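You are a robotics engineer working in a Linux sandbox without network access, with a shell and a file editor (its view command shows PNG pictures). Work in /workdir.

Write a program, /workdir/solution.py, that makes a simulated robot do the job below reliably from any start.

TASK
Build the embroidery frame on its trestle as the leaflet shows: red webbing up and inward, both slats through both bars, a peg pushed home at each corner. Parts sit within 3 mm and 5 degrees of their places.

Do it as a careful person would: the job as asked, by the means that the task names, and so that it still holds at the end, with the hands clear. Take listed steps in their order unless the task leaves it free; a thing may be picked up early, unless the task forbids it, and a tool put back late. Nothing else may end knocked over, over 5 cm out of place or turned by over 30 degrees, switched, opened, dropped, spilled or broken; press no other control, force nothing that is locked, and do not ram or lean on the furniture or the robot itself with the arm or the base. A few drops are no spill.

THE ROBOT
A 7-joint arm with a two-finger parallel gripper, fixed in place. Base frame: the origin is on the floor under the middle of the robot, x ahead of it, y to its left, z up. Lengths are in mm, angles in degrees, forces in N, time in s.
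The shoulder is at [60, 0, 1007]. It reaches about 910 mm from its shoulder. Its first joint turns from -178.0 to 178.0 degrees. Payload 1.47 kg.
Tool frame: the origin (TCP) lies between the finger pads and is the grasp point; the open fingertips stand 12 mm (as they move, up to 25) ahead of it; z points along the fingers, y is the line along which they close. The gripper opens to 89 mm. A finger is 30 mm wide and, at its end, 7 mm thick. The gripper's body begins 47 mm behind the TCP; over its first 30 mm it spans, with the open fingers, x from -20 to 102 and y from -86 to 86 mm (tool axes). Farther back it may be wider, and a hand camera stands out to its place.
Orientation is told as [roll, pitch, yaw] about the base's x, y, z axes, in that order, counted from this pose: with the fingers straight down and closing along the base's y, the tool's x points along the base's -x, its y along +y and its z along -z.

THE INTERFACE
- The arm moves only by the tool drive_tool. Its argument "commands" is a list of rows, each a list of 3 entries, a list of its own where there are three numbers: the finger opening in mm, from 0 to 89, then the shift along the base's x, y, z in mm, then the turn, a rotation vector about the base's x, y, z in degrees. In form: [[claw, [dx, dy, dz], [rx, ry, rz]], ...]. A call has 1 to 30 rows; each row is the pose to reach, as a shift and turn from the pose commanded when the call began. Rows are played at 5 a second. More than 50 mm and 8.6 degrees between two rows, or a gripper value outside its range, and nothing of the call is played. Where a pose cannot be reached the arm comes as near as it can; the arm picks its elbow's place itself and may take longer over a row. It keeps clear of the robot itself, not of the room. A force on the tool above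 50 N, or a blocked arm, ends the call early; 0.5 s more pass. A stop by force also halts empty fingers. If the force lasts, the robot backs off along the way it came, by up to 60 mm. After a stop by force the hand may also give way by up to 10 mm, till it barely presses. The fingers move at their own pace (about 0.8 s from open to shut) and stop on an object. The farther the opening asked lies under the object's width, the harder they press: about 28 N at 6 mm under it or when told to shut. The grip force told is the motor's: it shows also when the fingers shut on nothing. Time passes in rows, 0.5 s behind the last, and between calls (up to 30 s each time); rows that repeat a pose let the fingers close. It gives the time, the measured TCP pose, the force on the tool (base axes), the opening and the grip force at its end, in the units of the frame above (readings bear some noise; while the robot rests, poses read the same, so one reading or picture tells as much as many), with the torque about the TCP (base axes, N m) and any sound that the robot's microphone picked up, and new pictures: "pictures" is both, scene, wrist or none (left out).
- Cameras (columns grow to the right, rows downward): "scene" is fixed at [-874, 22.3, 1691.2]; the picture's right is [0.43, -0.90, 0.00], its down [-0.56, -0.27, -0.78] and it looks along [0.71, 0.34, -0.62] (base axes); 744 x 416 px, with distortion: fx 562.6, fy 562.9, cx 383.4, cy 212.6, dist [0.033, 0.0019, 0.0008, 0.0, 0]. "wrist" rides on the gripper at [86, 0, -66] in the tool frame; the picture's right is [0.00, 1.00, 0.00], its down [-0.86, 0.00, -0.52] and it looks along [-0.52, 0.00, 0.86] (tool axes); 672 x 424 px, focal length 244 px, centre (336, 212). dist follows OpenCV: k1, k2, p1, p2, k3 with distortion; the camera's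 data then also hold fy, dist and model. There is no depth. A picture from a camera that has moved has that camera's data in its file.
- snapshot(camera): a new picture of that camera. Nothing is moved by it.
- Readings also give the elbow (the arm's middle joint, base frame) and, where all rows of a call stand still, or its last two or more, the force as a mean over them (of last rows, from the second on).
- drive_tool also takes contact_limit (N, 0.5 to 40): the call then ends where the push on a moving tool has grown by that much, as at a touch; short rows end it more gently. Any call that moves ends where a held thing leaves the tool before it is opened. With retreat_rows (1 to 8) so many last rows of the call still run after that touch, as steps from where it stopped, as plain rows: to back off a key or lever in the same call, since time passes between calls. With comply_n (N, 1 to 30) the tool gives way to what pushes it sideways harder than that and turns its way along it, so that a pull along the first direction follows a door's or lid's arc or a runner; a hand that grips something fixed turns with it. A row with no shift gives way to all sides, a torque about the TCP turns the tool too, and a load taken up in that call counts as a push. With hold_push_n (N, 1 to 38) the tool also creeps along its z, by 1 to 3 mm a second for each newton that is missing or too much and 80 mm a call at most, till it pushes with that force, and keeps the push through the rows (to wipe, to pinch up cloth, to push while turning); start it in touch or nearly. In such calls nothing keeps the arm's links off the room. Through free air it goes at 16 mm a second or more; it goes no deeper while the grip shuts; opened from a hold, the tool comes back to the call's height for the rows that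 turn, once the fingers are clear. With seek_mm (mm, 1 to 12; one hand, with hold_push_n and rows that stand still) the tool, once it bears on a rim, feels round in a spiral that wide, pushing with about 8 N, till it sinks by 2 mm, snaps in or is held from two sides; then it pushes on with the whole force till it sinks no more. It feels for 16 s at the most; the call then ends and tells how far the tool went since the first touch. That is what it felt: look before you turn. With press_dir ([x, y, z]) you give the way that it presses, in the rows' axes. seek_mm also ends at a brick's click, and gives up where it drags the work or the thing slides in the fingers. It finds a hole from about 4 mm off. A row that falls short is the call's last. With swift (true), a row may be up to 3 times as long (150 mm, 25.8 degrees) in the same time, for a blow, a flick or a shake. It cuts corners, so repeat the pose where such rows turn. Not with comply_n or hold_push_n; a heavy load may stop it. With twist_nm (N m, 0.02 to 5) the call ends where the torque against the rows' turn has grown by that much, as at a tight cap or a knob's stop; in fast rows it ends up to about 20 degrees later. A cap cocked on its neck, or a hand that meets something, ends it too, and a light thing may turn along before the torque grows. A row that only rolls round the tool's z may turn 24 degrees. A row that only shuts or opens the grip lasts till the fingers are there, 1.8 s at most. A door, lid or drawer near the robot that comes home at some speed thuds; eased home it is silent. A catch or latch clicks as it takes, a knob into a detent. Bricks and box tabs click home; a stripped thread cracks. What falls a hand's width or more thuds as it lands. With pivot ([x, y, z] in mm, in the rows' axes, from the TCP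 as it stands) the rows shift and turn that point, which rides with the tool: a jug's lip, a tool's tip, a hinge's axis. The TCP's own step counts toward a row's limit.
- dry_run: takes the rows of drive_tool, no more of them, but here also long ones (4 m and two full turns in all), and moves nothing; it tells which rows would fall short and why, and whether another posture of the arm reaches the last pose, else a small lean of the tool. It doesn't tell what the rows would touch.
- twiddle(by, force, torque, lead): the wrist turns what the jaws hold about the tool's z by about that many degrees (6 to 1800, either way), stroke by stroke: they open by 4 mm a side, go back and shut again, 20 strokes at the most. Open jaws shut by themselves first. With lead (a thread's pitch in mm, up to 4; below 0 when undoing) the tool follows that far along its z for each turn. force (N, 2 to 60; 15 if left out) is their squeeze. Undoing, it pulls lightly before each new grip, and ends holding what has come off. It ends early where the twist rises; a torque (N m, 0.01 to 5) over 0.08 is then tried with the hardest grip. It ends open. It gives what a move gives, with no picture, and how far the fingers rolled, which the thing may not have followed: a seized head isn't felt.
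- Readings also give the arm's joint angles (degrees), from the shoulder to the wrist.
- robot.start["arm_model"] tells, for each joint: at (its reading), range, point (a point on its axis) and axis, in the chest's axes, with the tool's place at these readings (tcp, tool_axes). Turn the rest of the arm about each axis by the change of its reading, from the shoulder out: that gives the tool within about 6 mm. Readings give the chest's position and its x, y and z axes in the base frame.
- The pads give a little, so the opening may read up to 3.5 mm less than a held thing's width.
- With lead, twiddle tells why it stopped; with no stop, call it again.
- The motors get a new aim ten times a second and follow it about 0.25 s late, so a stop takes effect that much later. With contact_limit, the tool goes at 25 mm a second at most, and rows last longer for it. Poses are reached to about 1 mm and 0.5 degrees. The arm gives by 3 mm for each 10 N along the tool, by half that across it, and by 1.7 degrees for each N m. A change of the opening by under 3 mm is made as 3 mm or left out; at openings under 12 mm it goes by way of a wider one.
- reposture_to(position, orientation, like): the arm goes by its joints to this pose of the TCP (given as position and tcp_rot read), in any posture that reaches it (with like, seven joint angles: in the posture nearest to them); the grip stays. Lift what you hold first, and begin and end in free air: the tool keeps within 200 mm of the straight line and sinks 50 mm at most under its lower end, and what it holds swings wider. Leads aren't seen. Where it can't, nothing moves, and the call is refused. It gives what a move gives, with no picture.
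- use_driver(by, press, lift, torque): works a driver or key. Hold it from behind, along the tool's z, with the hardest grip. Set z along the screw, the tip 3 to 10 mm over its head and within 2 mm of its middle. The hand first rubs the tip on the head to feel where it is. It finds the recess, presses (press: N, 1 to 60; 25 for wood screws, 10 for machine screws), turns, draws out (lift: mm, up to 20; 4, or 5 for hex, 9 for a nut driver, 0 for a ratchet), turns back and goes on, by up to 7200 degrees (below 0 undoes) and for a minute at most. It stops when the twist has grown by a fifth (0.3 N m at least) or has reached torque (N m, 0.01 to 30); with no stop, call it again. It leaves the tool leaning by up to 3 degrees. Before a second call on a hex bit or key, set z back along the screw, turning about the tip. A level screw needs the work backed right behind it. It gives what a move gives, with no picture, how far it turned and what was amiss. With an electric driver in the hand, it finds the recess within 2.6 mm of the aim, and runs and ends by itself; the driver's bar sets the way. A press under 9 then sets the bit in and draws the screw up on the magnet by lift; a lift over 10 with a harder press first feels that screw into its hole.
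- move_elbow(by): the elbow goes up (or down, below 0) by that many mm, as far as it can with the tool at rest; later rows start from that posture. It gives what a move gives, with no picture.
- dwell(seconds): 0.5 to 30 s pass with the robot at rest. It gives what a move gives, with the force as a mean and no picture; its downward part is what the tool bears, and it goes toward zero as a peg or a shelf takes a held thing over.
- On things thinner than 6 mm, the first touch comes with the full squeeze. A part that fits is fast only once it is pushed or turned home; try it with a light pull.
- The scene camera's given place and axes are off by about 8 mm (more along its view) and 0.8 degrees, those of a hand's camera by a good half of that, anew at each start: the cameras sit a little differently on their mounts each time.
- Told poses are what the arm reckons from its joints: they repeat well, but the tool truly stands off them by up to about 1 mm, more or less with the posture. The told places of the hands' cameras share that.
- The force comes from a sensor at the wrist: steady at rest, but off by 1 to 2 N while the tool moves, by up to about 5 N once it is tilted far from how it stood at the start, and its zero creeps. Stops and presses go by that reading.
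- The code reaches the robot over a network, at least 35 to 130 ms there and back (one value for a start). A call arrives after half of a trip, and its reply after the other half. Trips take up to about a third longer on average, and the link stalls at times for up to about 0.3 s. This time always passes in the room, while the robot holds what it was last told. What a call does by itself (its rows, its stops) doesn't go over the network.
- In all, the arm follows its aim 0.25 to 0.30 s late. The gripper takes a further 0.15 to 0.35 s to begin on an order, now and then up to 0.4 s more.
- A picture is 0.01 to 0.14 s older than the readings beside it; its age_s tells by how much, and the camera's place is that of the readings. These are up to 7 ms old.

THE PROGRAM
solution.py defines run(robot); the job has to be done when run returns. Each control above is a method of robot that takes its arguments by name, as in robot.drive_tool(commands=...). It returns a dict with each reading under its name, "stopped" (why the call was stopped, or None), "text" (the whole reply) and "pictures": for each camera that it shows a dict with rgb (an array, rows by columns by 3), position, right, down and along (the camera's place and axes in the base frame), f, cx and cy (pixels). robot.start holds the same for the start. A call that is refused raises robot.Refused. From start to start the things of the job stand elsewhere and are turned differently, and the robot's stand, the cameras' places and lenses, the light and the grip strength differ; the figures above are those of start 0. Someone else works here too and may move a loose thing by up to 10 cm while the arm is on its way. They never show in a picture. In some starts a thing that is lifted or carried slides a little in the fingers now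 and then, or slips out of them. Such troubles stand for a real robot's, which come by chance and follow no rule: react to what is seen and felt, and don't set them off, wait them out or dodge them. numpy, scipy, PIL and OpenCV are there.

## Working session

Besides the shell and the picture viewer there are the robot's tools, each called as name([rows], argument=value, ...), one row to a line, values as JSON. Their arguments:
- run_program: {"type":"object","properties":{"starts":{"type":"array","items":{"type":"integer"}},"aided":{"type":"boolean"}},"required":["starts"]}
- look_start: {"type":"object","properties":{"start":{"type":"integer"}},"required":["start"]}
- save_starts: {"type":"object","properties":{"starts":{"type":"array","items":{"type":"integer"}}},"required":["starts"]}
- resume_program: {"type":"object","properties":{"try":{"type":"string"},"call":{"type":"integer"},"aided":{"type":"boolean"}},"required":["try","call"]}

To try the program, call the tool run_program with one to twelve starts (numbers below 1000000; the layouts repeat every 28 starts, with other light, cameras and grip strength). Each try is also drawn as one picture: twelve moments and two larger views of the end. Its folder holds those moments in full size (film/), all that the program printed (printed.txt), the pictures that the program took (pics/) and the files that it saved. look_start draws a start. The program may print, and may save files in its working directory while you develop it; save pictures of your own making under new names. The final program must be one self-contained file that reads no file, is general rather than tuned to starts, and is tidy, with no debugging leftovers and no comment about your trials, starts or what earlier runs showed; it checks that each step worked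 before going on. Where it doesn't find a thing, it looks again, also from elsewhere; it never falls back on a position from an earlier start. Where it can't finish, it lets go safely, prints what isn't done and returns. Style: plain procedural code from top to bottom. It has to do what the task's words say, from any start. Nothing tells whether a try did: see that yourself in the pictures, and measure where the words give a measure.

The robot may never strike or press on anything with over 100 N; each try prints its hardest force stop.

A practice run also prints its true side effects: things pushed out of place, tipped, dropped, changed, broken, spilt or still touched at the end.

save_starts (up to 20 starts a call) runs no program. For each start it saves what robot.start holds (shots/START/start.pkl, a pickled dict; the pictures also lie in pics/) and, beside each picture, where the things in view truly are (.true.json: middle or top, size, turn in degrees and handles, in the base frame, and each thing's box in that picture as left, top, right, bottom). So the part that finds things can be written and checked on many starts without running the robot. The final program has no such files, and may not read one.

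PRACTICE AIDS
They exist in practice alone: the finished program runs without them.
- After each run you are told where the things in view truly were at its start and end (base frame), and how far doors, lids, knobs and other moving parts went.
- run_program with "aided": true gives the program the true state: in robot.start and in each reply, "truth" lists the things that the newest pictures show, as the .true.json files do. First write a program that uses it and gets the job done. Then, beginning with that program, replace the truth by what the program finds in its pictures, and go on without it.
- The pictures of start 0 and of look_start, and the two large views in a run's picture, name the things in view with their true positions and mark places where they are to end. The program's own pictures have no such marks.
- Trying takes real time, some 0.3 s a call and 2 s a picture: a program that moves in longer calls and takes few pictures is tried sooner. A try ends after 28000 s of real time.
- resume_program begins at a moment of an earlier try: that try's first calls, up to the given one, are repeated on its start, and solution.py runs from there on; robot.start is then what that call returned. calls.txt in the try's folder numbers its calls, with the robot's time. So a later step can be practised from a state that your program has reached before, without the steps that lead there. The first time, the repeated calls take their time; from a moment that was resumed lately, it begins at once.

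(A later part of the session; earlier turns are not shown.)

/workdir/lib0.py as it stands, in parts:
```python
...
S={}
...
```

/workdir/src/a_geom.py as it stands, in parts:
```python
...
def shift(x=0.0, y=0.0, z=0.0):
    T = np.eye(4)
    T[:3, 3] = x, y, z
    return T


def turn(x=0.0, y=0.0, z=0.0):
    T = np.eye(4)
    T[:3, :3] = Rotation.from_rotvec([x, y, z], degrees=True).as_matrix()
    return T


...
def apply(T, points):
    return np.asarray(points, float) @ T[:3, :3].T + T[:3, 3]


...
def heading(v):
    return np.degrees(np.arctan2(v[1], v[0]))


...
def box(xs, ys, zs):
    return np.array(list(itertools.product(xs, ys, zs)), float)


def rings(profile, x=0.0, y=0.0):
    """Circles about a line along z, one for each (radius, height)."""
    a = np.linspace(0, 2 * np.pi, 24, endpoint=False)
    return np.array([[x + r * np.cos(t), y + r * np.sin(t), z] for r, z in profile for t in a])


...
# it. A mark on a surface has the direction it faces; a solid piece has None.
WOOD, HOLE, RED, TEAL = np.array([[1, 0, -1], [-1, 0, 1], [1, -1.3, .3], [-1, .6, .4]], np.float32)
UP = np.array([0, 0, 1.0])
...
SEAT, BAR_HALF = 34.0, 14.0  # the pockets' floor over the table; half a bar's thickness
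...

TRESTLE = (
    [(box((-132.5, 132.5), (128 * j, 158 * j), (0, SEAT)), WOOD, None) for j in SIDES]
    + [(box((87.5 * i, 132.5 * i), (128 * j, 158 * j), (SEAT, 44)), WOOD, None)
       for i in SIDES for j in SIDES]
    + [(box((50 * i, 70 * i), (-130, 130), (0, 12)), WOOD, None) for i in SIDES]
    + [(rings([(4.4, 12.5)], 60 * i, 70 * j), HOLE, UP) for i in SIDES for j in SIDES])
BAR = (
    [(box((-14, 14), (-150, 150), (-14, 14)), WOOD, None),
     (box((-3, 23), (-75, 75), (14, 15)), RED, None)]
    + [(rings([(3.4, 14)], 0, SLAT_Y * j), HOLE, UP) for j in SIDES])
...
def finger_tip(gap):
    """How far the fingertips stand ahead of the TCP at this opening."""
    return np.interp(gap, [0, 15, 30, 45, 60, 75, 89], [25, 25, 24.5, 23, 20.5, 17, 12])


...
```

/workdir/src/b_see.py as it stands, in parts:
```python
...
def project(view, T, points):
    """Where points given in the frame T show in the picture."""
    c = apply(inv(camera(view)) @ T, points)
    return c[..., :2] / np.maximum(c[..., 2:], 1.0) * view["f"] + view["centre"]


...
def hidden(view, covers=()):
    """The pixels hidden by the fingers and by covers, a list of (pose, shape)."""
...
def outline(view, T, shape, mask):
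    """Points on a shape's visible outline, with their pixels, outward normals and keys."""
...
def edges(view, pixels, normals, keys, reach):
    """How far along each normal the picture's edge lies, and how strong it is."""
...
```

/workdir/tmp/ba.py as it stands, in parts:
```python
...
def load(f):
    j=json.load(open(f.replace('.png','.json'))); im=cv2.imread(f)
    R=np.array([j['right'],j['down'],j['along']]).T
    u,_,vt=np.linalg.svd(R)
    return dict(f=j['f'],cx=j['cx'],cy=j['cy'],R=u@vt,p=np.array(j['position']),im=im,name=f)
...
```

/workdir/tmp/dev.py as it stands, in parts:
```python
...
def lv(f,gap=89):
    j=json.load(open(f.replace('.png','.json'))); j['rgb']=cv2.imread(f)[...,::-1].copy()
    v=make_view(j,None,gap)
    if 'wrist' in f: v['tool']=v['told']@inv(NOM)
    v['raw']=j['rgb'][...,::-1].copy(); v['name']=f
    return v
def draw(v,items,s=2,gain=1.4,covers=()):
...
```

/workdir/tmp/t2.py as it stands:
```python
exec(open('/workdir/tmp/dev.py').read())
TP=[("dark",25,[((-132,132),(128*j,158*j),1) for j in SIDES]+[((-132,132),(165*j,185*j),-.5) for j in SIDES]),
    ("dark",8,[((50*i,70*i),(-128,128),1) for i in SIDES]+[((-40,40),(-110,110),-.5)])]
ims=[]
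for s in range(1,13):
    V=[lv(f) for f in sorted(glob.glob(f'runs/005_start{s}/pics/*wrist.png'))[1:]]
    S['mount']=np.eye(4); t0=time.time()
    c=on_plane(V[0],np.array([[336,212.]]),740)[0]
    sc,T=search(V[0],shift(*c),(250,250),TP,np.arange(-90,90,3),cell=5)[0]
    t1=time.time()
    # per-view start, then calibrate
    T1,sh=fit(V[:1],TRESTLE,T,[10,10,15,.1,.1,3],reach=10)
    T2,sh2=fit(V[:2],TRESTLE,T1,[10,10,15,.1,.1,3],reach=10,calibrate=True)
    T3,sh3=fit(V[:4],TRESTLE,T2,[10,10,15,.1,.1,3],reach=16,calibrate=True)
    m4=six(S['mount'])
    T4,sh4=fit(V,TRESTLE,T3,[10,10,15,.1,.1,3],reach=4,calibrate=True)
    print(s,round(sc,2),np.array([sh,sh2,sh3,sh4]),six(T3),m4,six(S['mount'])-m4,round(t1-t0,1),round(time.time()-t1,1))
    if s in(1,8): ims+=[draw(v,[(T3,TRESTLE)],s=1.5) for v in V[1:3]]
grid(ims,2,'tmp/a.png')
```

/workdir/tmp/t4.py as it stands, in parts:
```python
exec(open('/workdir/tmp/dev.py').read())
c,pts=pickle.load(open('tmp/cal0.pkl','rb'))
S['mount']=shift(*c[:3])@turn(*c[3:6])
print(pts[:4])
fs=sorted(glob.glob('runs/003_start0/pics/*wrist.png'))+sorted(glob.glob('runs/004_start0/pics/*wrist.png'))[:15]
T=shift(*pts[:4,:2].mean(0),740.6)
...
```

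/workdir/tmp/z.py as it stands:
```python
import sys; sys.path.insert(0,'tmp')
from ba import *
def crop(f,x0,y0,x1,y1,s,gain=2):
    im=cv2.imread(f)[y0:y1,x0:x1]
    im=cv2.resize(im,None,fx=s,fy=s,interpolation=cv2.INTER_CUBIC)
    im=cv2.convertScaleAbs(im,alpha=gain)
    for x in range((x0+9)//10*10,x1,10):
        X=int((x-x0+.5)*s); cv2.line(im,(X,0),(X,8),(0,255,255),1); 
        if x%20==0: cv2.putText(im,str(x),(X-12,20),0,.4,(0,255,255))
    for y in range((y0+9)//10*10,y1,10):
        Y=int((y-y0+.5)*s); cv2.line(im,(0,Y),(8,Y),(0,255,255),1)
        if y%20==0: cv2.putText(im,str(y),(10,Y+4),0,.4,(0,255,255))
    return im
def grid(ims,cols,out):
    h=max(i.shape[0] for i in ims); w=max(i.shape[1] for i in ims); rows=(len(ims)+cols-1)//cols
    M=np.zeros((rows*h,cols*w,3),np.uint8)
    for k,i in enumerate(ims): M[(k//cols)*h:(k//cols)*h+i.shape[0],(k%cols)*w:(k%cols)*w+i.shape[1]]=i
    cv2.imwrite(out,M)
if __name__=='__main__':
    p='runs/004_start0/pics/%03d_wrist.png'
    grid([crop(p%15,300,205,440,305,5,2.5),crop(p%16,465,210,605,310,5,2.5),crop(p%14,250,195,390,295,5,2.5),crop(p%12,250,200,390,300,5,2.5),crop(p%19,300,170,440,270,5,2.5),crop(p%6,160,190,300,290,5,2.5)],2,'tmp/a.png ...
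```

View /workdir/tmp/a.png

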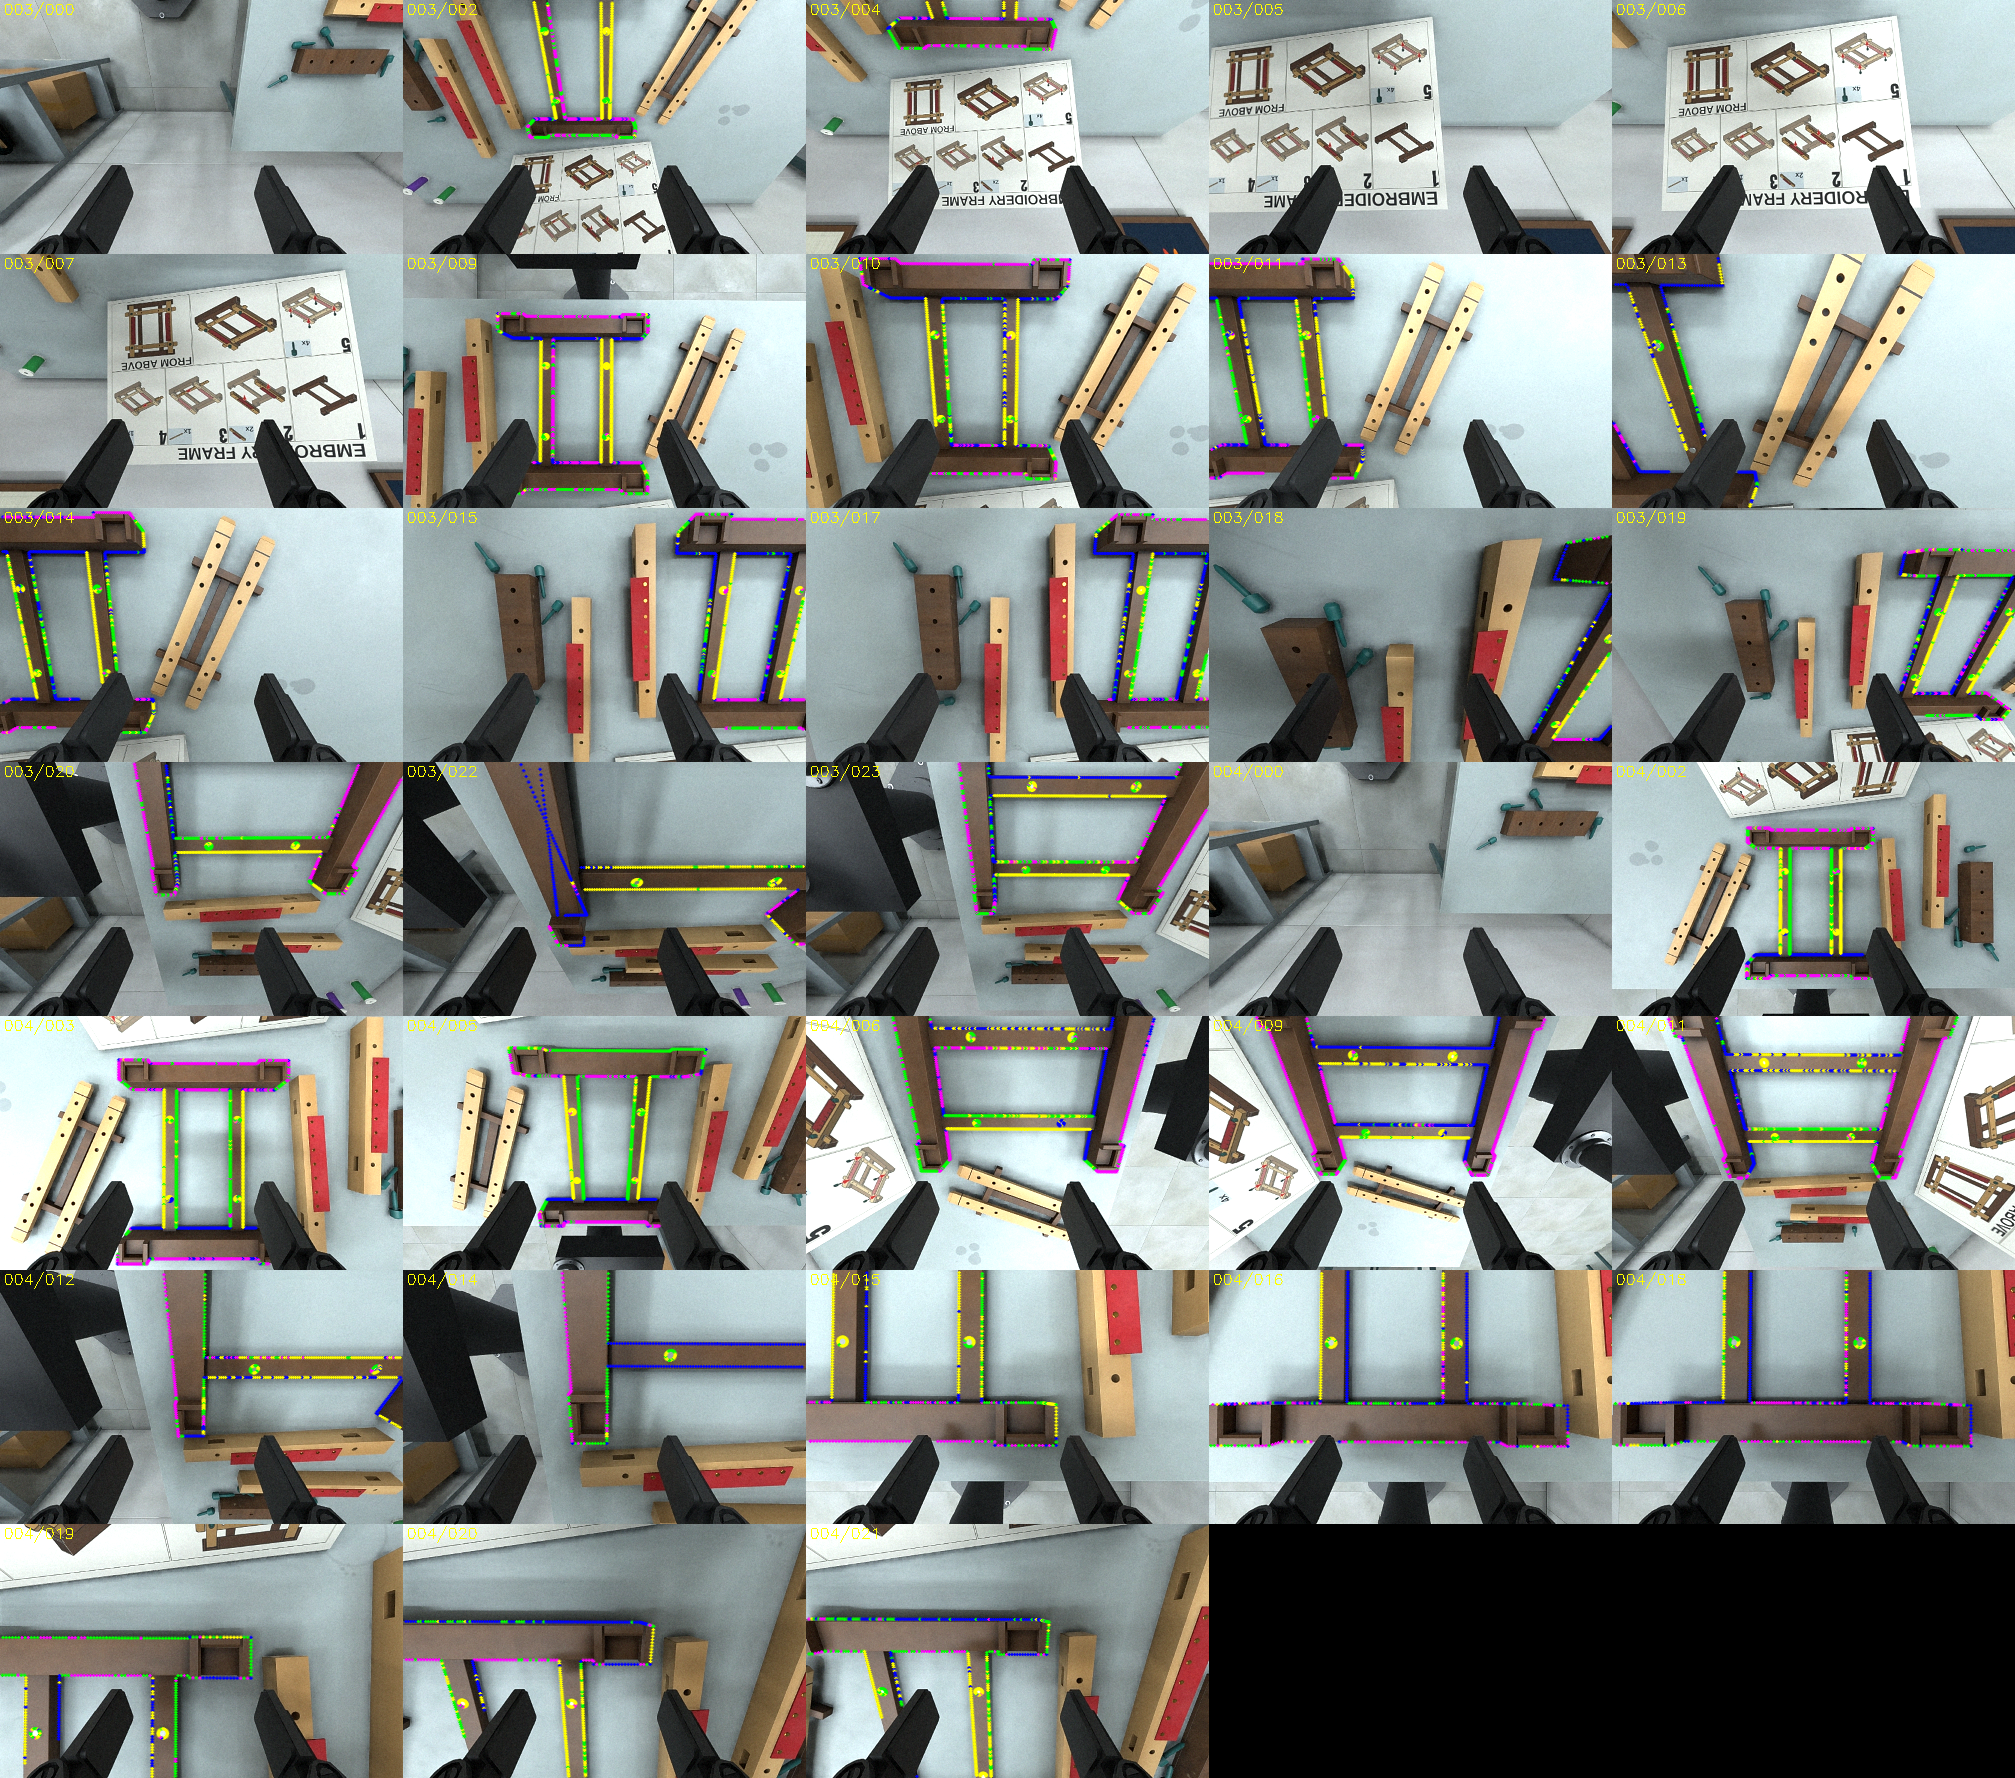

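```bash
cd /workdir; cat > tmp/t5.py <<'E'
exec(open('/workdir/tmp/dev.py').read())
c,pts=pickle.load(open('tmp/cal0.pkl','rb'))
S['mount']=shift(*c[:3])@turn(*c[3:6])
fs=sorted(glob.glob('runs/003_start0/pics/*wrist.png'))+sorted(glob.glob('runs/004_start0/pics/*wrist.png'))[:15]
fs=[f for f in fs if f[5:8]+f[-14:-10] not in('003/000','004/000','003/005','003/006','003/007','003/022','003/004')]
V=[lv(f) for f in fs]
DARK=np.array([.3,-.3,-.7],np.float32)
names='X yi yo seat xi top ri ro rt z0 x y yaw bias yi2 yo2 X2'.split()
p=np.array([132.5,128,158,34,87.5,44,49,71,12,740.6,-.5,536.6,0,0,128,158,132.5])
def model(p):
    X,yi,yo,seat,xi,top,ri,ro,rt,z0,x,y,yaw,bias,yi2,yo2,X2=p
    sh=([(box((-X,X),(yi*j,yo*j),(0,seat)),DARK,None) for j in SIDES]
    +[(box((xi*i,X2*i),(yi2*j,yo2*j),(seat-1,top)),DARK,None) for i in SIDES for j in SIDES]
    +[(box((ri*i,ro*i),(-130,130),(0,rt)),DARK,None) for i in SIDES])
    return shift(x,y,z0)@turn(z=yaw),sh
from scipy.optimize import least_squares
for it in range(4):
    T,sh=model(p); obs=[]
    for v in V:
        mask=hidden(v)
        P,px,n,k,sz=outline(v,T,sh,mask)
        if not len(P): continue
        d,st=edges(v,px,n,k,3)
        ok=st>.1
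        # which piece and barycentric
        piece=np.full(len(P),-1); frac=np.zeros((len(P),3))
        for i,(cn,_,_) in enumerate(sh):
            lo,hi=cn[0],cn[-1]; f=(P-lo)/(hi-lo)
            on=((abs(f)<1e-6)|(abs(f-1)<1e-6)).sum(1)>=2
            on&=(f>-1e-6).all(1)&(f<1+1e-6).all(1)
            piece[on]=i; frac[on]=f[on]
        ok&=piece>=0
        obs.append((v,piece[ok],frac[ok],(px+n*d[:,None])[ok],n[ok],st[ok]))
    def res(q):
        T,sh=model(q); lo=np.array([s[0][0] for s in sh]); hi=np.array([s[0][-1] for s in sh])
        return np.concatenate([((project(v,T,lo[pc]+fr*(hi[pc]-lo[pc]))-px)*n).sum(1)+q[13] for v,pc,fr,px,n,st in obs]+[(q-p)*.05])
    r=least_squares(res,p,loss='cauchy',f_scale=.4); p=r.x
    print(dict(zip(names,p.round(2).tolist())),np.median(abs(r.fun)).round(2),len(r.fun))
T,sh=model(p)
ims=[draw(v,[(T,sh)],s=1,gain=1.6) for v in V if v['name'][5:8]+v['name'][-14:-10] in('003/009','003/014','003/023','004/003','004/006','004/014','004/016','004/019','004/012')]
grid(ims,3,'tmp/a.png')
k=0
for v,pc,fr,px,n,st in obs:
    e=r.fun[k:k+len(pc)]; k+=len(pc); b=fr[:,2]<.01
    print(v['name'][5:8],v['name'][-13:-10],len(e),np.median(abs(e[~b])).round(2),np.median(e[~b]).round(2),np.median(e[b]).round(2) if b.any() else None,end=' | ')
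E
python3 tmp/t5.py
```

```text
{'X': 134.49, 'yi': 128.08, 'yo': 158.08, 'seat': 32.53, 'xi': 87.59, 'top': 42.84, 'ri': 47.95, 'ro': 72.03, 'rt': 10.74, 'z0': 741.24, 'x': -0.32, 'y': 536.85, 'yaw': 0.02, 'bias': -0.13, 'yi2': 128.09, 'yo2': 158.26, 'X2': 132.74} 0.22 12879
{'X': 134.53, 'yi': 128.08, 'yo': 158.09, 'seat': 32.52, 'xi': 87.61, 'top': 42.87, 'ri': 47.94, 'ro': 72.04, 'rt': 10.74, 'z0': 741.25, 'x': -0.32, 'y': 536.85, 'yaw': 0.02, 'bias': -0.13, 'yi2': 128.15, 'yo2': 158.25, 'X2': 132.7} 0.23 12846
{'X': 134.54, 'yi': 128.09, 'yo': 158.08, 'seat': 32.52, 'xi': 87.6, 'top': 42.87, 'ri': 47.95, 'ro': 72.04, 'rt': 10.74, 'z0': 741.25, 'x': -0.32, 'y': 536.85, 'yaw': 0.02, 'bias': -0.13, 'yi2': 128.19, 'yo2': 158.25, 'X2': 132.71} 0.23 12859
{'X': 134.54, 'yi': 128.08, 'yo': 158.08, 'seat': 32.52, 'xi': 87.6, 'top': 42.86, 'ri': 47.94, 'ro': 72.04, 'rt': 10.74, 'z0': 741.25, 'x': -0.32, 'y': 536.85, 'yaw': 0.02, 'bias': -0.13, 'yi2': 128.18, 'yo2': 158.26, 'X2': 132.71} 0.23 12857
003 002 623 0.2 -0.16 0.19 | 003 009 721 0.16 -0.06 0.13 | 003 010 683 0.21 0.0 0.23 | 003 011 580 0.74 0.74 -0.71 | 003 013 247 0.43 -0.43 0.49 | 003 014 579 0.24 0.11 0.01 | 003 015 547 0.28 -0.15 0.2 | 003 017 501 0.31 -0.02 -0.31 | 003 018 219 0.41 -0.4 0.02 | 003 019 591 0.34 -0.33 0.38 | 003 020 444 0.16 0.02 -0.01 | 003 023 664 0.2 -0.08 -0.12 | 004 002 837 0.22 0.01 -0.14 | 004 003 776 0.22 0.17 -0.04 | 004 005 724 0.17 0.02 -0.11 | 004 006 642 0.29 0.01 0.14 | 004 009 616 0.15 0.06 0.01 | 004 011 695 0.2 0.04 -0.07 | 004 012 296 0.23 0.22 0.24 | 004 014 204 0.2 -0.13 None | 004 015 255 0.16 0.01 -0.09 | 004 016 346 0.38 -0.02 0.36 | 004 018 363 0.87 0.16 0.29 | 004 019 157 0.49 -0.38 0.14 | 004 020 217 0.62 0.53 -0.57 | 004 021 313 0.3 -0.28 0.28 | 
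```

View /workdir/tmp/a.png

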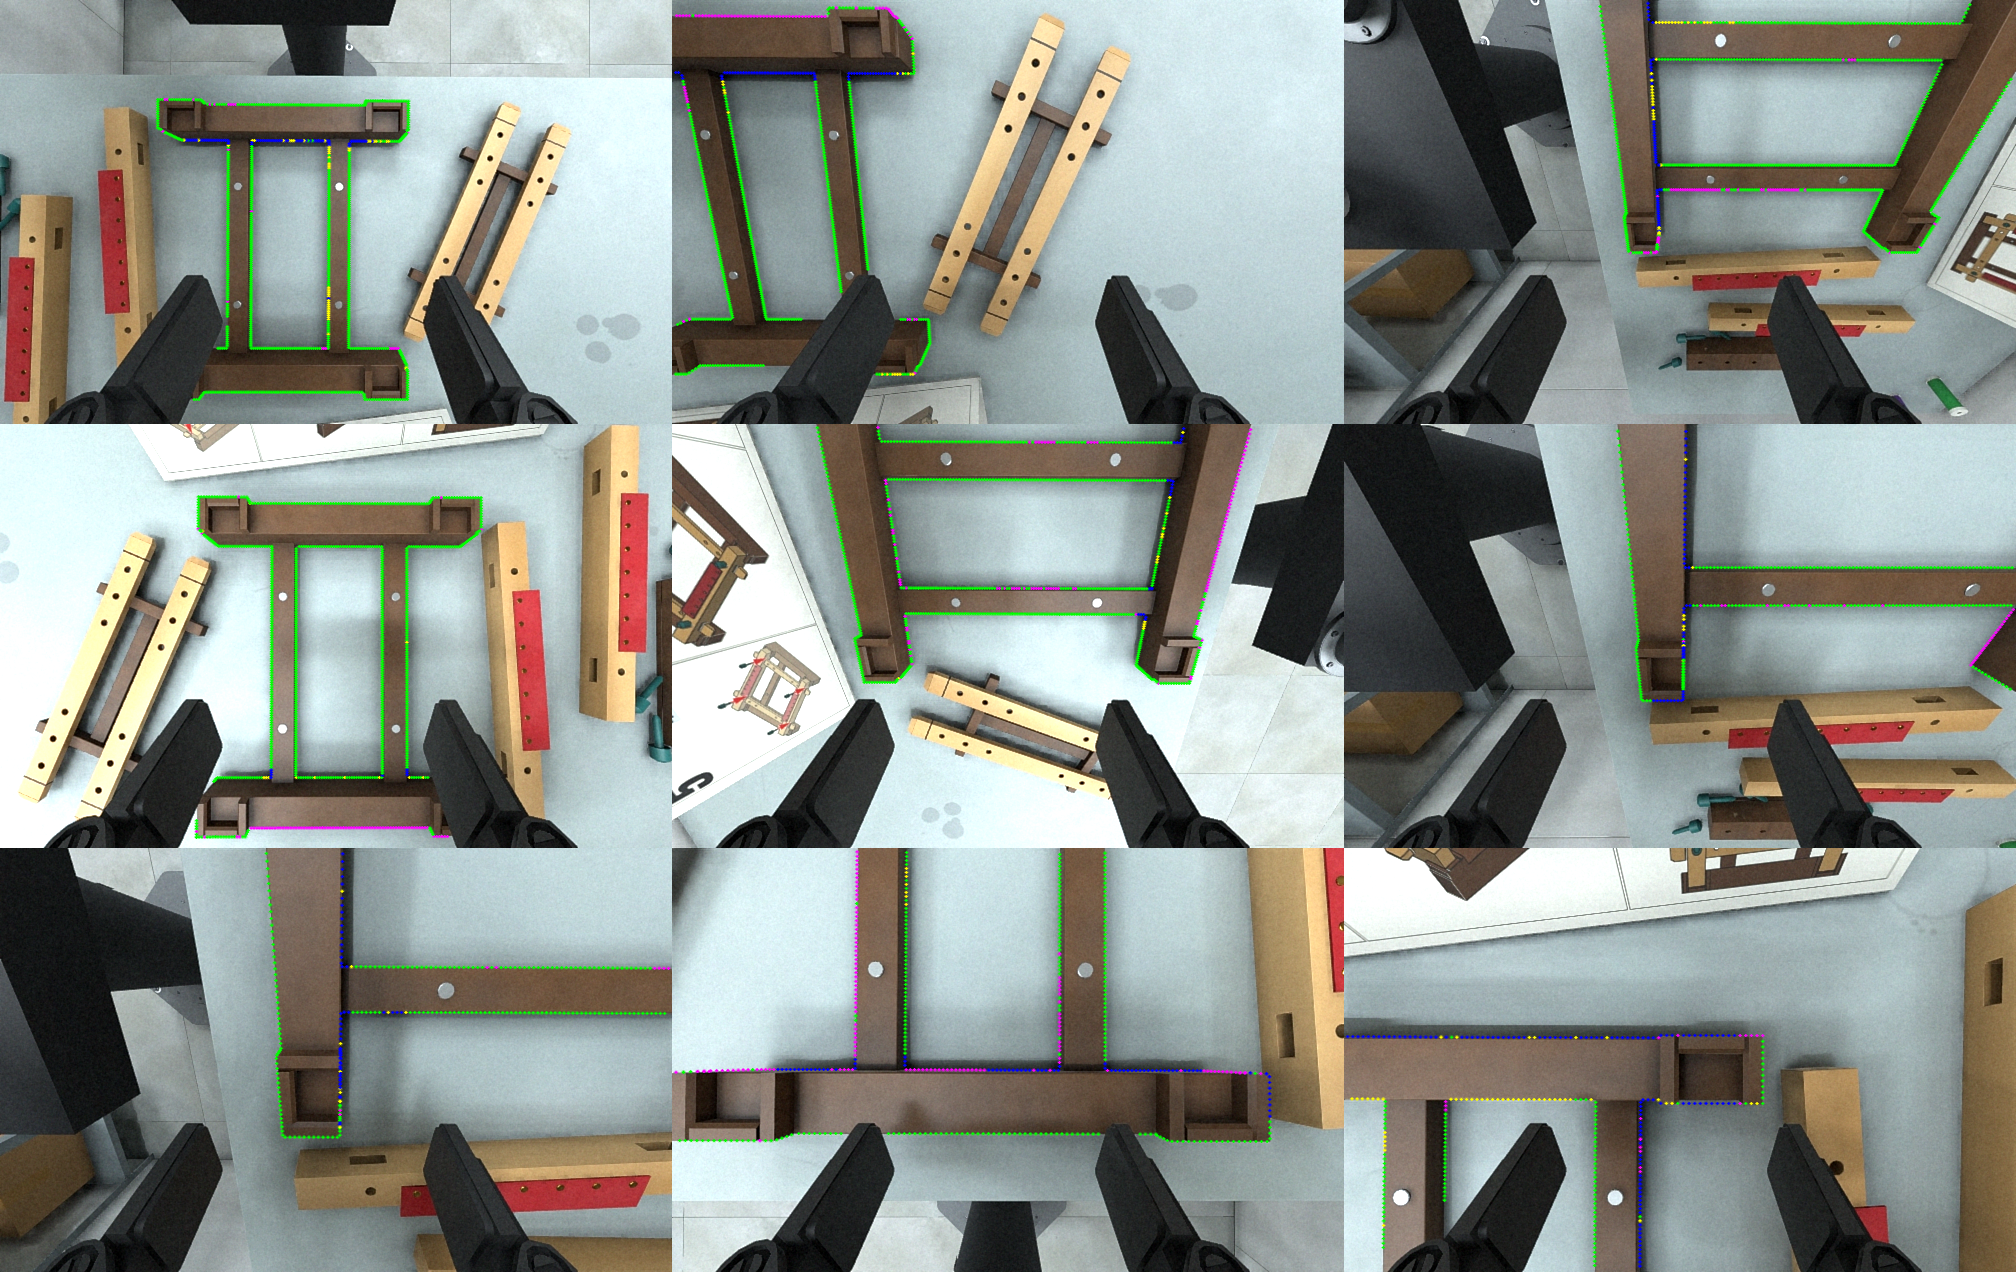

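```bash
cd /workdir; python3 - <<'E'
s=open('src/a_geom.py').read()
s=s.replace('''WOOD, HOLE, RED, TEAL = np.array([[1, 0, -1], [-1, 0, 1], [1, -1.3, .3], [-1, .6, .4]], np.float32)''',
'''WOOD, DARK, BRIGHT, HOLE, RED, TEAL = np.array(
    [[1, 0, -1], [.3, -.3, -.7], [0, .3, .5], [-1, 0, 1], [1, -1.3, .3], [-1, .6, .4]], np.float32)''')
a=s.index('TRESTLE = ('); b=s.index('BAR = (')
s=s[:a]+'''TRESTLE = (
    [(box((-134.6, 134.6), (128 * j, 158 * j), (0, SEAT)), DARK, None) for j in SIDES]
    + [(box((87.5 * i, 132.6 * i), (128 * j, 158.3 * j), (SEAT, 44)), DARK, None)
       for i in SIDES for j in SIDES]
    + [(box((48 * i, 72 * i), (-130, 130), (0, 12)), DARK, None) for i in SIDES]
    + [(rings([(4.5, 13.3)], 60 * i, 70 * j), BRIGHT, UP) for i in SIDES for j in SIDES])
'''+s[b:]
s=s.replace("box((-3, 23), (-75, 75), (14, 15))","box((-3.5, 23), (-80, 80), (14, 15))")
s=s.replace("[25, 25, 24.5, 23, 20.5, 17, 12]","[24.3, 24.6, 24.3, 23, 20.6, 17, 12]")
open('src/a_geom.py','w').write(s)
E
python3 tmp/t2.py
```

```text
1 0.93 [0.97 0.95 0.93 0.95] [ 99.78 486.9  742.36   0.09   0.01   0.34] [-2.25 -1.56 -3.18 -0.15  0.38 -0.27] [ 0.09 -0.8   0.98 -0.07 -0.06  0.47] 0.1 1.0
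2 0.93 [0.95 0.96 0.92 0.89] [380.36 449.98 739.96   0.05   0.   -45.21] [-3.84 -0.46 -5.39 -0.36 -0.38 -0.  ] [ 0.6   1.1  -0.98  0.12 -0.06 -0.16] 0.1 1.0
3 0.94 [0.96 0.96 0.94 0.95] [ -0.29 585.88 740.71  -0.02   0.05  -0.3 ] [ 2.38 -1.16  0.78 -0.2   0.23  0.39] [-0.15  0.23 -0.29  0.02  0.06 -0.3 ] 0.1 0.9
4 0.93 [0.99 0.99 0.96 0.97] [379.14 449.73 741.23   0.07  -0.01 -45.44] [ 2.84 -0.18  4.07 -0.46  0.14 -0.25] [ 0.29 -0.6   0.47 -0.08 -0.01 -0.4 ] 0.1 1.1
5 0.91 [0.97 0.93 0.92 0.95] [379.13 450.36 742.19   0.11   0.   -45.13] [ 6.28  1.49  1.29 -0.19  0.29  0.08] [ 0.14 -1.02  0.83 -0.1  -0.01 -0.16] 0.1 1.0
6 0.92 [0.98 0.99 0.97 0.97] [450.   308.35 739.84   0.04   0.03 -45.01] [ 0.28  5.44 13.22  0.04 -0.05  0.4 ] [-0.21  0.87 -1.13  0.08  0.03  0.05] 0.1 1.0
7 0.94 [0.94 0.87 0.9  0.91] [ 99.49 435.95 741.69   0.07   0.02  -0.08] [-2.81 -1.29  0.8   0.03  0.01  0.35] [ 0.03 -0.63  0.82 -0.05  0.01 -0.09] 0.1 1.0
8 0.96 [1.   0.98 0.97 0.96] [342.93 415.04 740.96   0.01   0.01 -45.17] [-1.95  0.98 -4.91 -0.22 -0.11  0.2 ] [-0.11 -0.08  0.4  -0.02  0.05 -0.2 ] 0.1 1.1
9 0.96 [0.98 0.96 0.92 0.93] [379.16 448.79 740.53  -0.03  -0.06 -45.17] [-3.22  4.24  6.2   0.72 -0.18  0.3 ] [ 0.64 -0.31  0.26 -0.04 -0.1  -0.09] 0.1 1.1
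10 0.97 [1.   1.   0.99 0.99] [100.02 486.36 740.14   0.12   0.    -0.37] [-1.38  1.02  1.51  0.23 -0.33 -0.08] [-0.02  0.19 -0.21  0.02  0.05 -0.35] 0.1 1.1
11 0.94 [1.   0.97 0.96 0.97] [100.6  536.3  739.52   0.03   0.    -0.09] [-3.28 -6.7  -2.07  0.07 -0.31  0.01] [ 0.03  0.15 -0.15  0.02 -0.01 -0.1 ] 0.1 1.0
12 0.94 [0.99 0.99 0.95 0.95] [  0.   586.3  740.97   0.07   0.01  -0.03] [ 0.75 -1.54 -4.9   0.07 -0.44  0.38] [-0.22 -0.24  0.35 -0.01  0.03 -0.03] 0.1 1.0
```

```bash
cd /workdir
ls shots/0 shots/0/pics; python3 -c "
import json;d=json.load(open('shots/0/pics/000_scene.true.json'));print(json.dumps(d)[:1200])"; cat runs/006_start0/log.txt | grep -E '^small|^mast' | cut -c1-170
```

```text
shots/0:
pics
start.pkl

shots/0/pics:
000_scene.json
000_scene.png
000_scene.true.json
000_wrist.json
000_wrist.png
000_wrist.true.json
{"time_s": 0.0, "things": [{"name": "frame bar", "centre": [187.0, 530.0, 755.0], "size": [37.0, 300.0, 29.0], "yaw": 4.0, "tilt": 0, "foot_top_z": [740.0, 769.0], "box": [324, 191, 432, 231]}, {"name": "frame slat", "centre": [-263.0, 532.0, 755.0], "size": [300.0, 24.0, 7.0], "yaw": 67.0, "tilt": 0, "foot_top_z": [752.0, 759.0], "box": [244, 286, 332, 376]}, {"name": "frame bar", "centre": [290.0, 628.0, 755.0], "size": [37.0, 300.0, 29.0], "yaw": -1.0, "tilt": 0, "foot_top_z": [740.0, 769.0], "box": [315, 162, 411, 202]}, {"name": "frame slat", "centre": [-204.0, 506.0, 755.0], "size": [300.0, 24.0, 7.0], "yaw": 67.0, "tilt": 0, "foot_top_z": [752.0, 759.0], "box": [269, 273, 356, 358]}, {"name": "corner peg", "centre": [430.0, 416.0, 747.0], "size": [15.0, 15.0, 50.0], "yaw": -147.0, "tilt": 90, "foot_top_z": [740.0, 755.0], "box": [439, 173, 456, 178]}, {"name": "corner peg", "centre": [347.0, 453.0, 747.0], "size": [15.0, 15.0, 50.0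], "yaw": 6.0, "tilt": 90, "foot_top_z": [738.0, 756.0], "box": [417, 185, 434, 191]}, {"name": "corner peg", "centre": [392.0, 664.0, 747.0], "size": [15.0, 15.0, 50.0], "yaw": -79.0, "tilt": 90, "foot_top_z": [740.0, 755.0], "box": [363, 157, 369
small (0, 0, 0) (0, 0, 0) [ 0.   0.  -0.4] [-0.1 -0.   0. ] [0.3, 0.4, 0.2] 0.9
small (0.3, 0, 0) (0, 0, 0) [0.  0.  0.1] [0. 0. 0.] [0.2, 0.6, 0.3] 0.8
small (0.3, 0, 0) (0, 0, 0) [0. 0. 0.] [0. 0. 0.] [0.1, 0.4, 0.1] 0.8
small (-0.3, 0, 0) (0, 0, 0) [0. 0. 0.] [0. 0. 0.] [0.0, 0.3, 0.0] 0.8
small (-1, 0, 0) (0, 0, 0) [-1.2 -0.3 -0.2] [0.  0.  0.1] [0.0, 0.5, 0.5] 0.8
small (0, 0.5, 0) (0, 0, 0) [0.2 0.1 0.1] [-0.  -0.  -0.1] [-0.1, 0.2, 0.4] 0.8
small (0, -0.5, 0) (0, 0, 0) [-0.1 -0.1  0. ] [0. 0. 0.] [0.1, 0.7, 0.3] 0.8
small (0, 0, 0.5) (0, 0, 0) [ 0.1 -0.1  1.1] [0. 0. 0.] [-0.1, 0.5, 0.2] 0.8
small (0, 0, -0.5) (0, 0, 0) [-0.1  0.1 -1. ] [0. 0. 0.] [0.3, 0.8, 0.7] 0.8
small (0, 0, -2) (0, 0, 0) [ 0.2 -0.1 -2. ] [0. 0. 0.] [0.3, 0.6, 0.2] 0.9
small (0, 0, 2) (0, 0, 0) [-0.3 -0.1  2.2] [0. 0. 0.] [0.0, 0.2, 0.3] 0.8
small (0, 0, 0) (0.2, 0, 0) [ 0.   0.  -0.2] [0. 0. 0.] [0.2, 0.4, 0.3] 0.9
small (0, 0, 0) (-0.2, 0, 0) [0. 0. 0.] [0. 0. 0.] [0.0, 0.2, 0.3] 0.8
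small (0, 0, 0) (0, 0.3, 0) [0. 0. 0.] [0. 0. 0.] [0.3, 0.3, 0.2] 0.9
small (0, 0, 0) (0, 0, 0.2) [0. 0. 0.] [0. 0. 0.] [0.0, 0.1, 0.0] 0.8
small (0, 0, 0) (0, 0, -0.2) [0. 0. 0.] [0. 0. 0.] [0.0, 0.2, 0.1] 0.8
small (30, 0, 0) (0, 0, 0) [30.8  0.3  0.2] [0. 0. 0.] [0.1, 0.3, 0.6] 1.0
small (-30, 0, 0) (0, 0, 0) [-29.2   0.4  -0.2] [ 0.1  0.2 -0.3] [-0.1, 0.3, 0.6] 1.6
small (0, 30, 0) (0, 0, 0) [-1.  29.1 -0.3] [-0.1  0.   0.1] [0.1, 0.3, 0.4] 1.5
small (0, -30, 0) (0, 0, 0) [  0.1 -30.    0.4] [ 0.1 -0.   0. ] [0.1, -0.2, 0.2] 0.9
mast (-200, 480, 900) [119.  18.  -0. 105.   0.  57.  28.] 0.0 it found no way there; nothing moved
mast (-200, 480, 900) [106.  19.  14. 105.  -5.  57.  32.] 0.0 it found no way there; nothing moved
mast (-200, 480, 900) [ 97.  20.  24. 105.  -9.  57.  35.] 0.0 [ 96.  20.  25. 105. -10.  58.  35.] [22.1, 141.0, 1266.0] [-158.  418. 1148.] None 99.6
mast (-200, 480, 900) [ 84.  22.  39. 105. -16.  59.  39.] 0.0 [ 85.  22.  38. 104. -16.  59.  40.] [41.9, 153.1, 1262.2] [-152.  422. 1147.] None 100.7
mast (-200, 480, 900) [ 73.  27.  53. 104. -25.  61.  45.] 0.0 [ 74.  27.  52. 104. -25.  61.  45.] [66.1, 168.1, 1252.0] [-147.  427. 1147.] None 101.8
mast (-290, 480, 850) [126.  31.   0.  95.  -0.  55.  36.] 0.0 it found no way there; nothing moved
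mast (-290, 480, 850) [114.  31.  15.  95.  -9.  55.  42.] 0.0 [113.  32.  16.  95. -10.  55.  42.] [-30.0, 176.0, 1230.1] [-238.  425. 1097.] None 103.4
mast (-290, 480, 850) [107.  33.  24.  94. -15.  56.  46.] 0.0 [106.  33.  24.  95. -16.  56.  46.] [-16.1, 186.0, 1226.9] [-234.  428. 1096.] None 104.4
mast (-290, 480, 850) [ 96.  37.  38.  94. -25.  58.  52.] 0.0 [ 96.  36.  37.  94. -25.  58.  52.] [6.0, 202.8, 1218.0] [-230.  432. 1097.] None 105.5
mast (-290, 480, 850) [ 87.  43.  51.  93. -36.  62.  58.] 0.0 [ 86.  43.  52.  93. -37.  63.  58.] [34.0, 225.9, 1198.9] [-225.  440. 1097.] None 106.6
mast (-290, 560, 820) [122.  47.  -0.  73.   0.  60. -58.] 0.0 [120.  47.   2.  73.  -2.  60. -57.] [-68.1, 213.9, 1170.0] [-249.  497. 1066.] None 109.6
mast (-290, 560, 820) [113.  47.  14.  73. -12.  61. -52.] 0.0 [113.  48.  14.  73. -12.  61. -52.] [-48.8, 225.9, 1167.1] [-244.  501. 1067.] None 110.7
mast (-290, 560, 820) [107.  49.  23.  73. -20.  62. -48.] 0.0 [106.  49.  24.  73. -21.  62. -47.] [-32.1, 236.9, 1162.0] [-240.  504. 1067.] None 111.7
mast (-290, 560, 820) [ 99.  53.  37.  72. -32.  65. -42.] 0.0 [ 99.  53.  37.  72. -32.  65. -42.] [-12.0, 251.1, 1151.0] [-234.  509. 1067.] None 112.7
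mast (-290, 560, 820) [ 92.  58.  50.  71. -44.  70. -37.] 0.0 [ 93.  58.  48.  71. -42.  69. -38.] [6.1, 263.0, 1135.2] [-231.  514. 1067.] None 113.8
mast (-300, 380, 820) [133.  21.   1. 115.  -0.  44. -46.] 0.0 it found no way there; nothing moved
mast (-300, 380, 820) [119.  22.  15. 115.  -8.  44. -41.] 0.0 it found no way there; nothing moved
mast (-300, 380, 820) [110.  23.  25. 115. -14.  45. -37.] 0.0 it found no way there; nothing moved
mast (-300, 380, 820) [ 98.  27.  39. 114. -23.  47. -31.] 0.0 it found no way there; nothing moved
mast (-300, 380, 820) [ 86.  32.  52. 113. -33.  50. -24.] 0.0 [ 86.  32.  52. 114. -33.  50. -24.] [30.9, 185.9, 1238.1] [-229.  348. 1067.] None 115.8
mast (-330, 430, 900) [132.  25.   0.  96.  -0.  60.  12.] 0.0 it found no way there; nothing moved
mast (-330, 430, 900) [120.  25.  15.  95.  -7.  60.  17.] 0.0 it found no way there; nothing moved
mast (-330, 430, 900) [112.  27.  25.  95. -12.  61.  20.] 0.0 it found no way there; nothing moved
mast (-330, 430, 900) [101.  30.  39.  95. -21.  63.  25.] 0.0 [100.  30.  39.  95. -21.  63.  25.] [-5.0, 173.1, 1239.9] [-267.  388. 1147.] None 117.8
mast (-330, 430, 900) [ 91.  35.  52.  94. -30.  66.  31.] 0.0 [ 92.  35.  51.  94. -29.  65.  30.] [14.0, 194.2, 1227.9] [-263.  393. 1146.] None 118.8
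```

```bash
cd /workdir; cat > tmp/t6.py <<'E'
exec(open('/workdir/tmp/dev.py').read())
def truth(s):
    out={}
    for cam in('scene','wrist'):
        for t in json.load(open(f'shots/{s}/pics/000_{cam}.true.json'))['things']:
            out[(t['name'],tuple(t['centre']))]=t
    return list(out.values())
if __name__=='__main__':
  ims=[]
  for s in range(20):
    th=truth(s); im=np.full((330,400,3),255,np.uint8)
    bars=[t for t in th if t['name'] in('frame bar','corner peg block')]
    c=np.mean([t['centre'][:2] for t in th if 'slat' not in t['name']],0)
    P=lambda p:tuple(np.round([(p[0]-c[0])*.8+200,165-(p[1]-c[1])*.8]).astype(int))
    txt=[]
    for t in th:
        T=shift(*t['centre'])@turn(z=t['yaw'])
        if t['name']=='corner peg':
            T=T@turn(x=t['tilt'])@shift(z=17)
            r=np.hypot(T[0,3]-60,T[1,3]); a=(heading(-T[:3,2])-heading(T[:3,3]-[60,0,0])+180)%360-180
            txt.append(f"{r:.0f}/{a:.0f}" if t['tilt']>45 else f"{r:.0f}/up")
            for cn,_,_ in PEG: cv2.fillConvexPoly(im,cv2.convexHull(np.array([P(p) for p in apply(T,cn)])),(140,140,0))
        else:
            h=np.array(t['size'])/2
            cv2.polylines(im,[cv2.convexHull(np.array([P(p) for p in apply(T,box((-h[0],h[0]),(-h[1],h[1]),(0,)))]))],True,(0,0,200) if 'bar' in t['name'] else (60,60,60))
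    d=np.array([60,0])-c; d=d/np.linalg.norm(d)*150; cv2.arrowedLine(im,P(c+d*.7),P(c+d*1.2),(255,0,0),2)
    cv2.putText(im,f"{s} "+' '.join(txt),(3,14),0,.5,(0,0,0)); cv2.rectangle(im,(0,0),(399,329),(0,0,0)); ims.append(im)
  grid(ims,5,'tmp/a.png')
E
python3 tmp/t6.py
```

```text
(no output)
```

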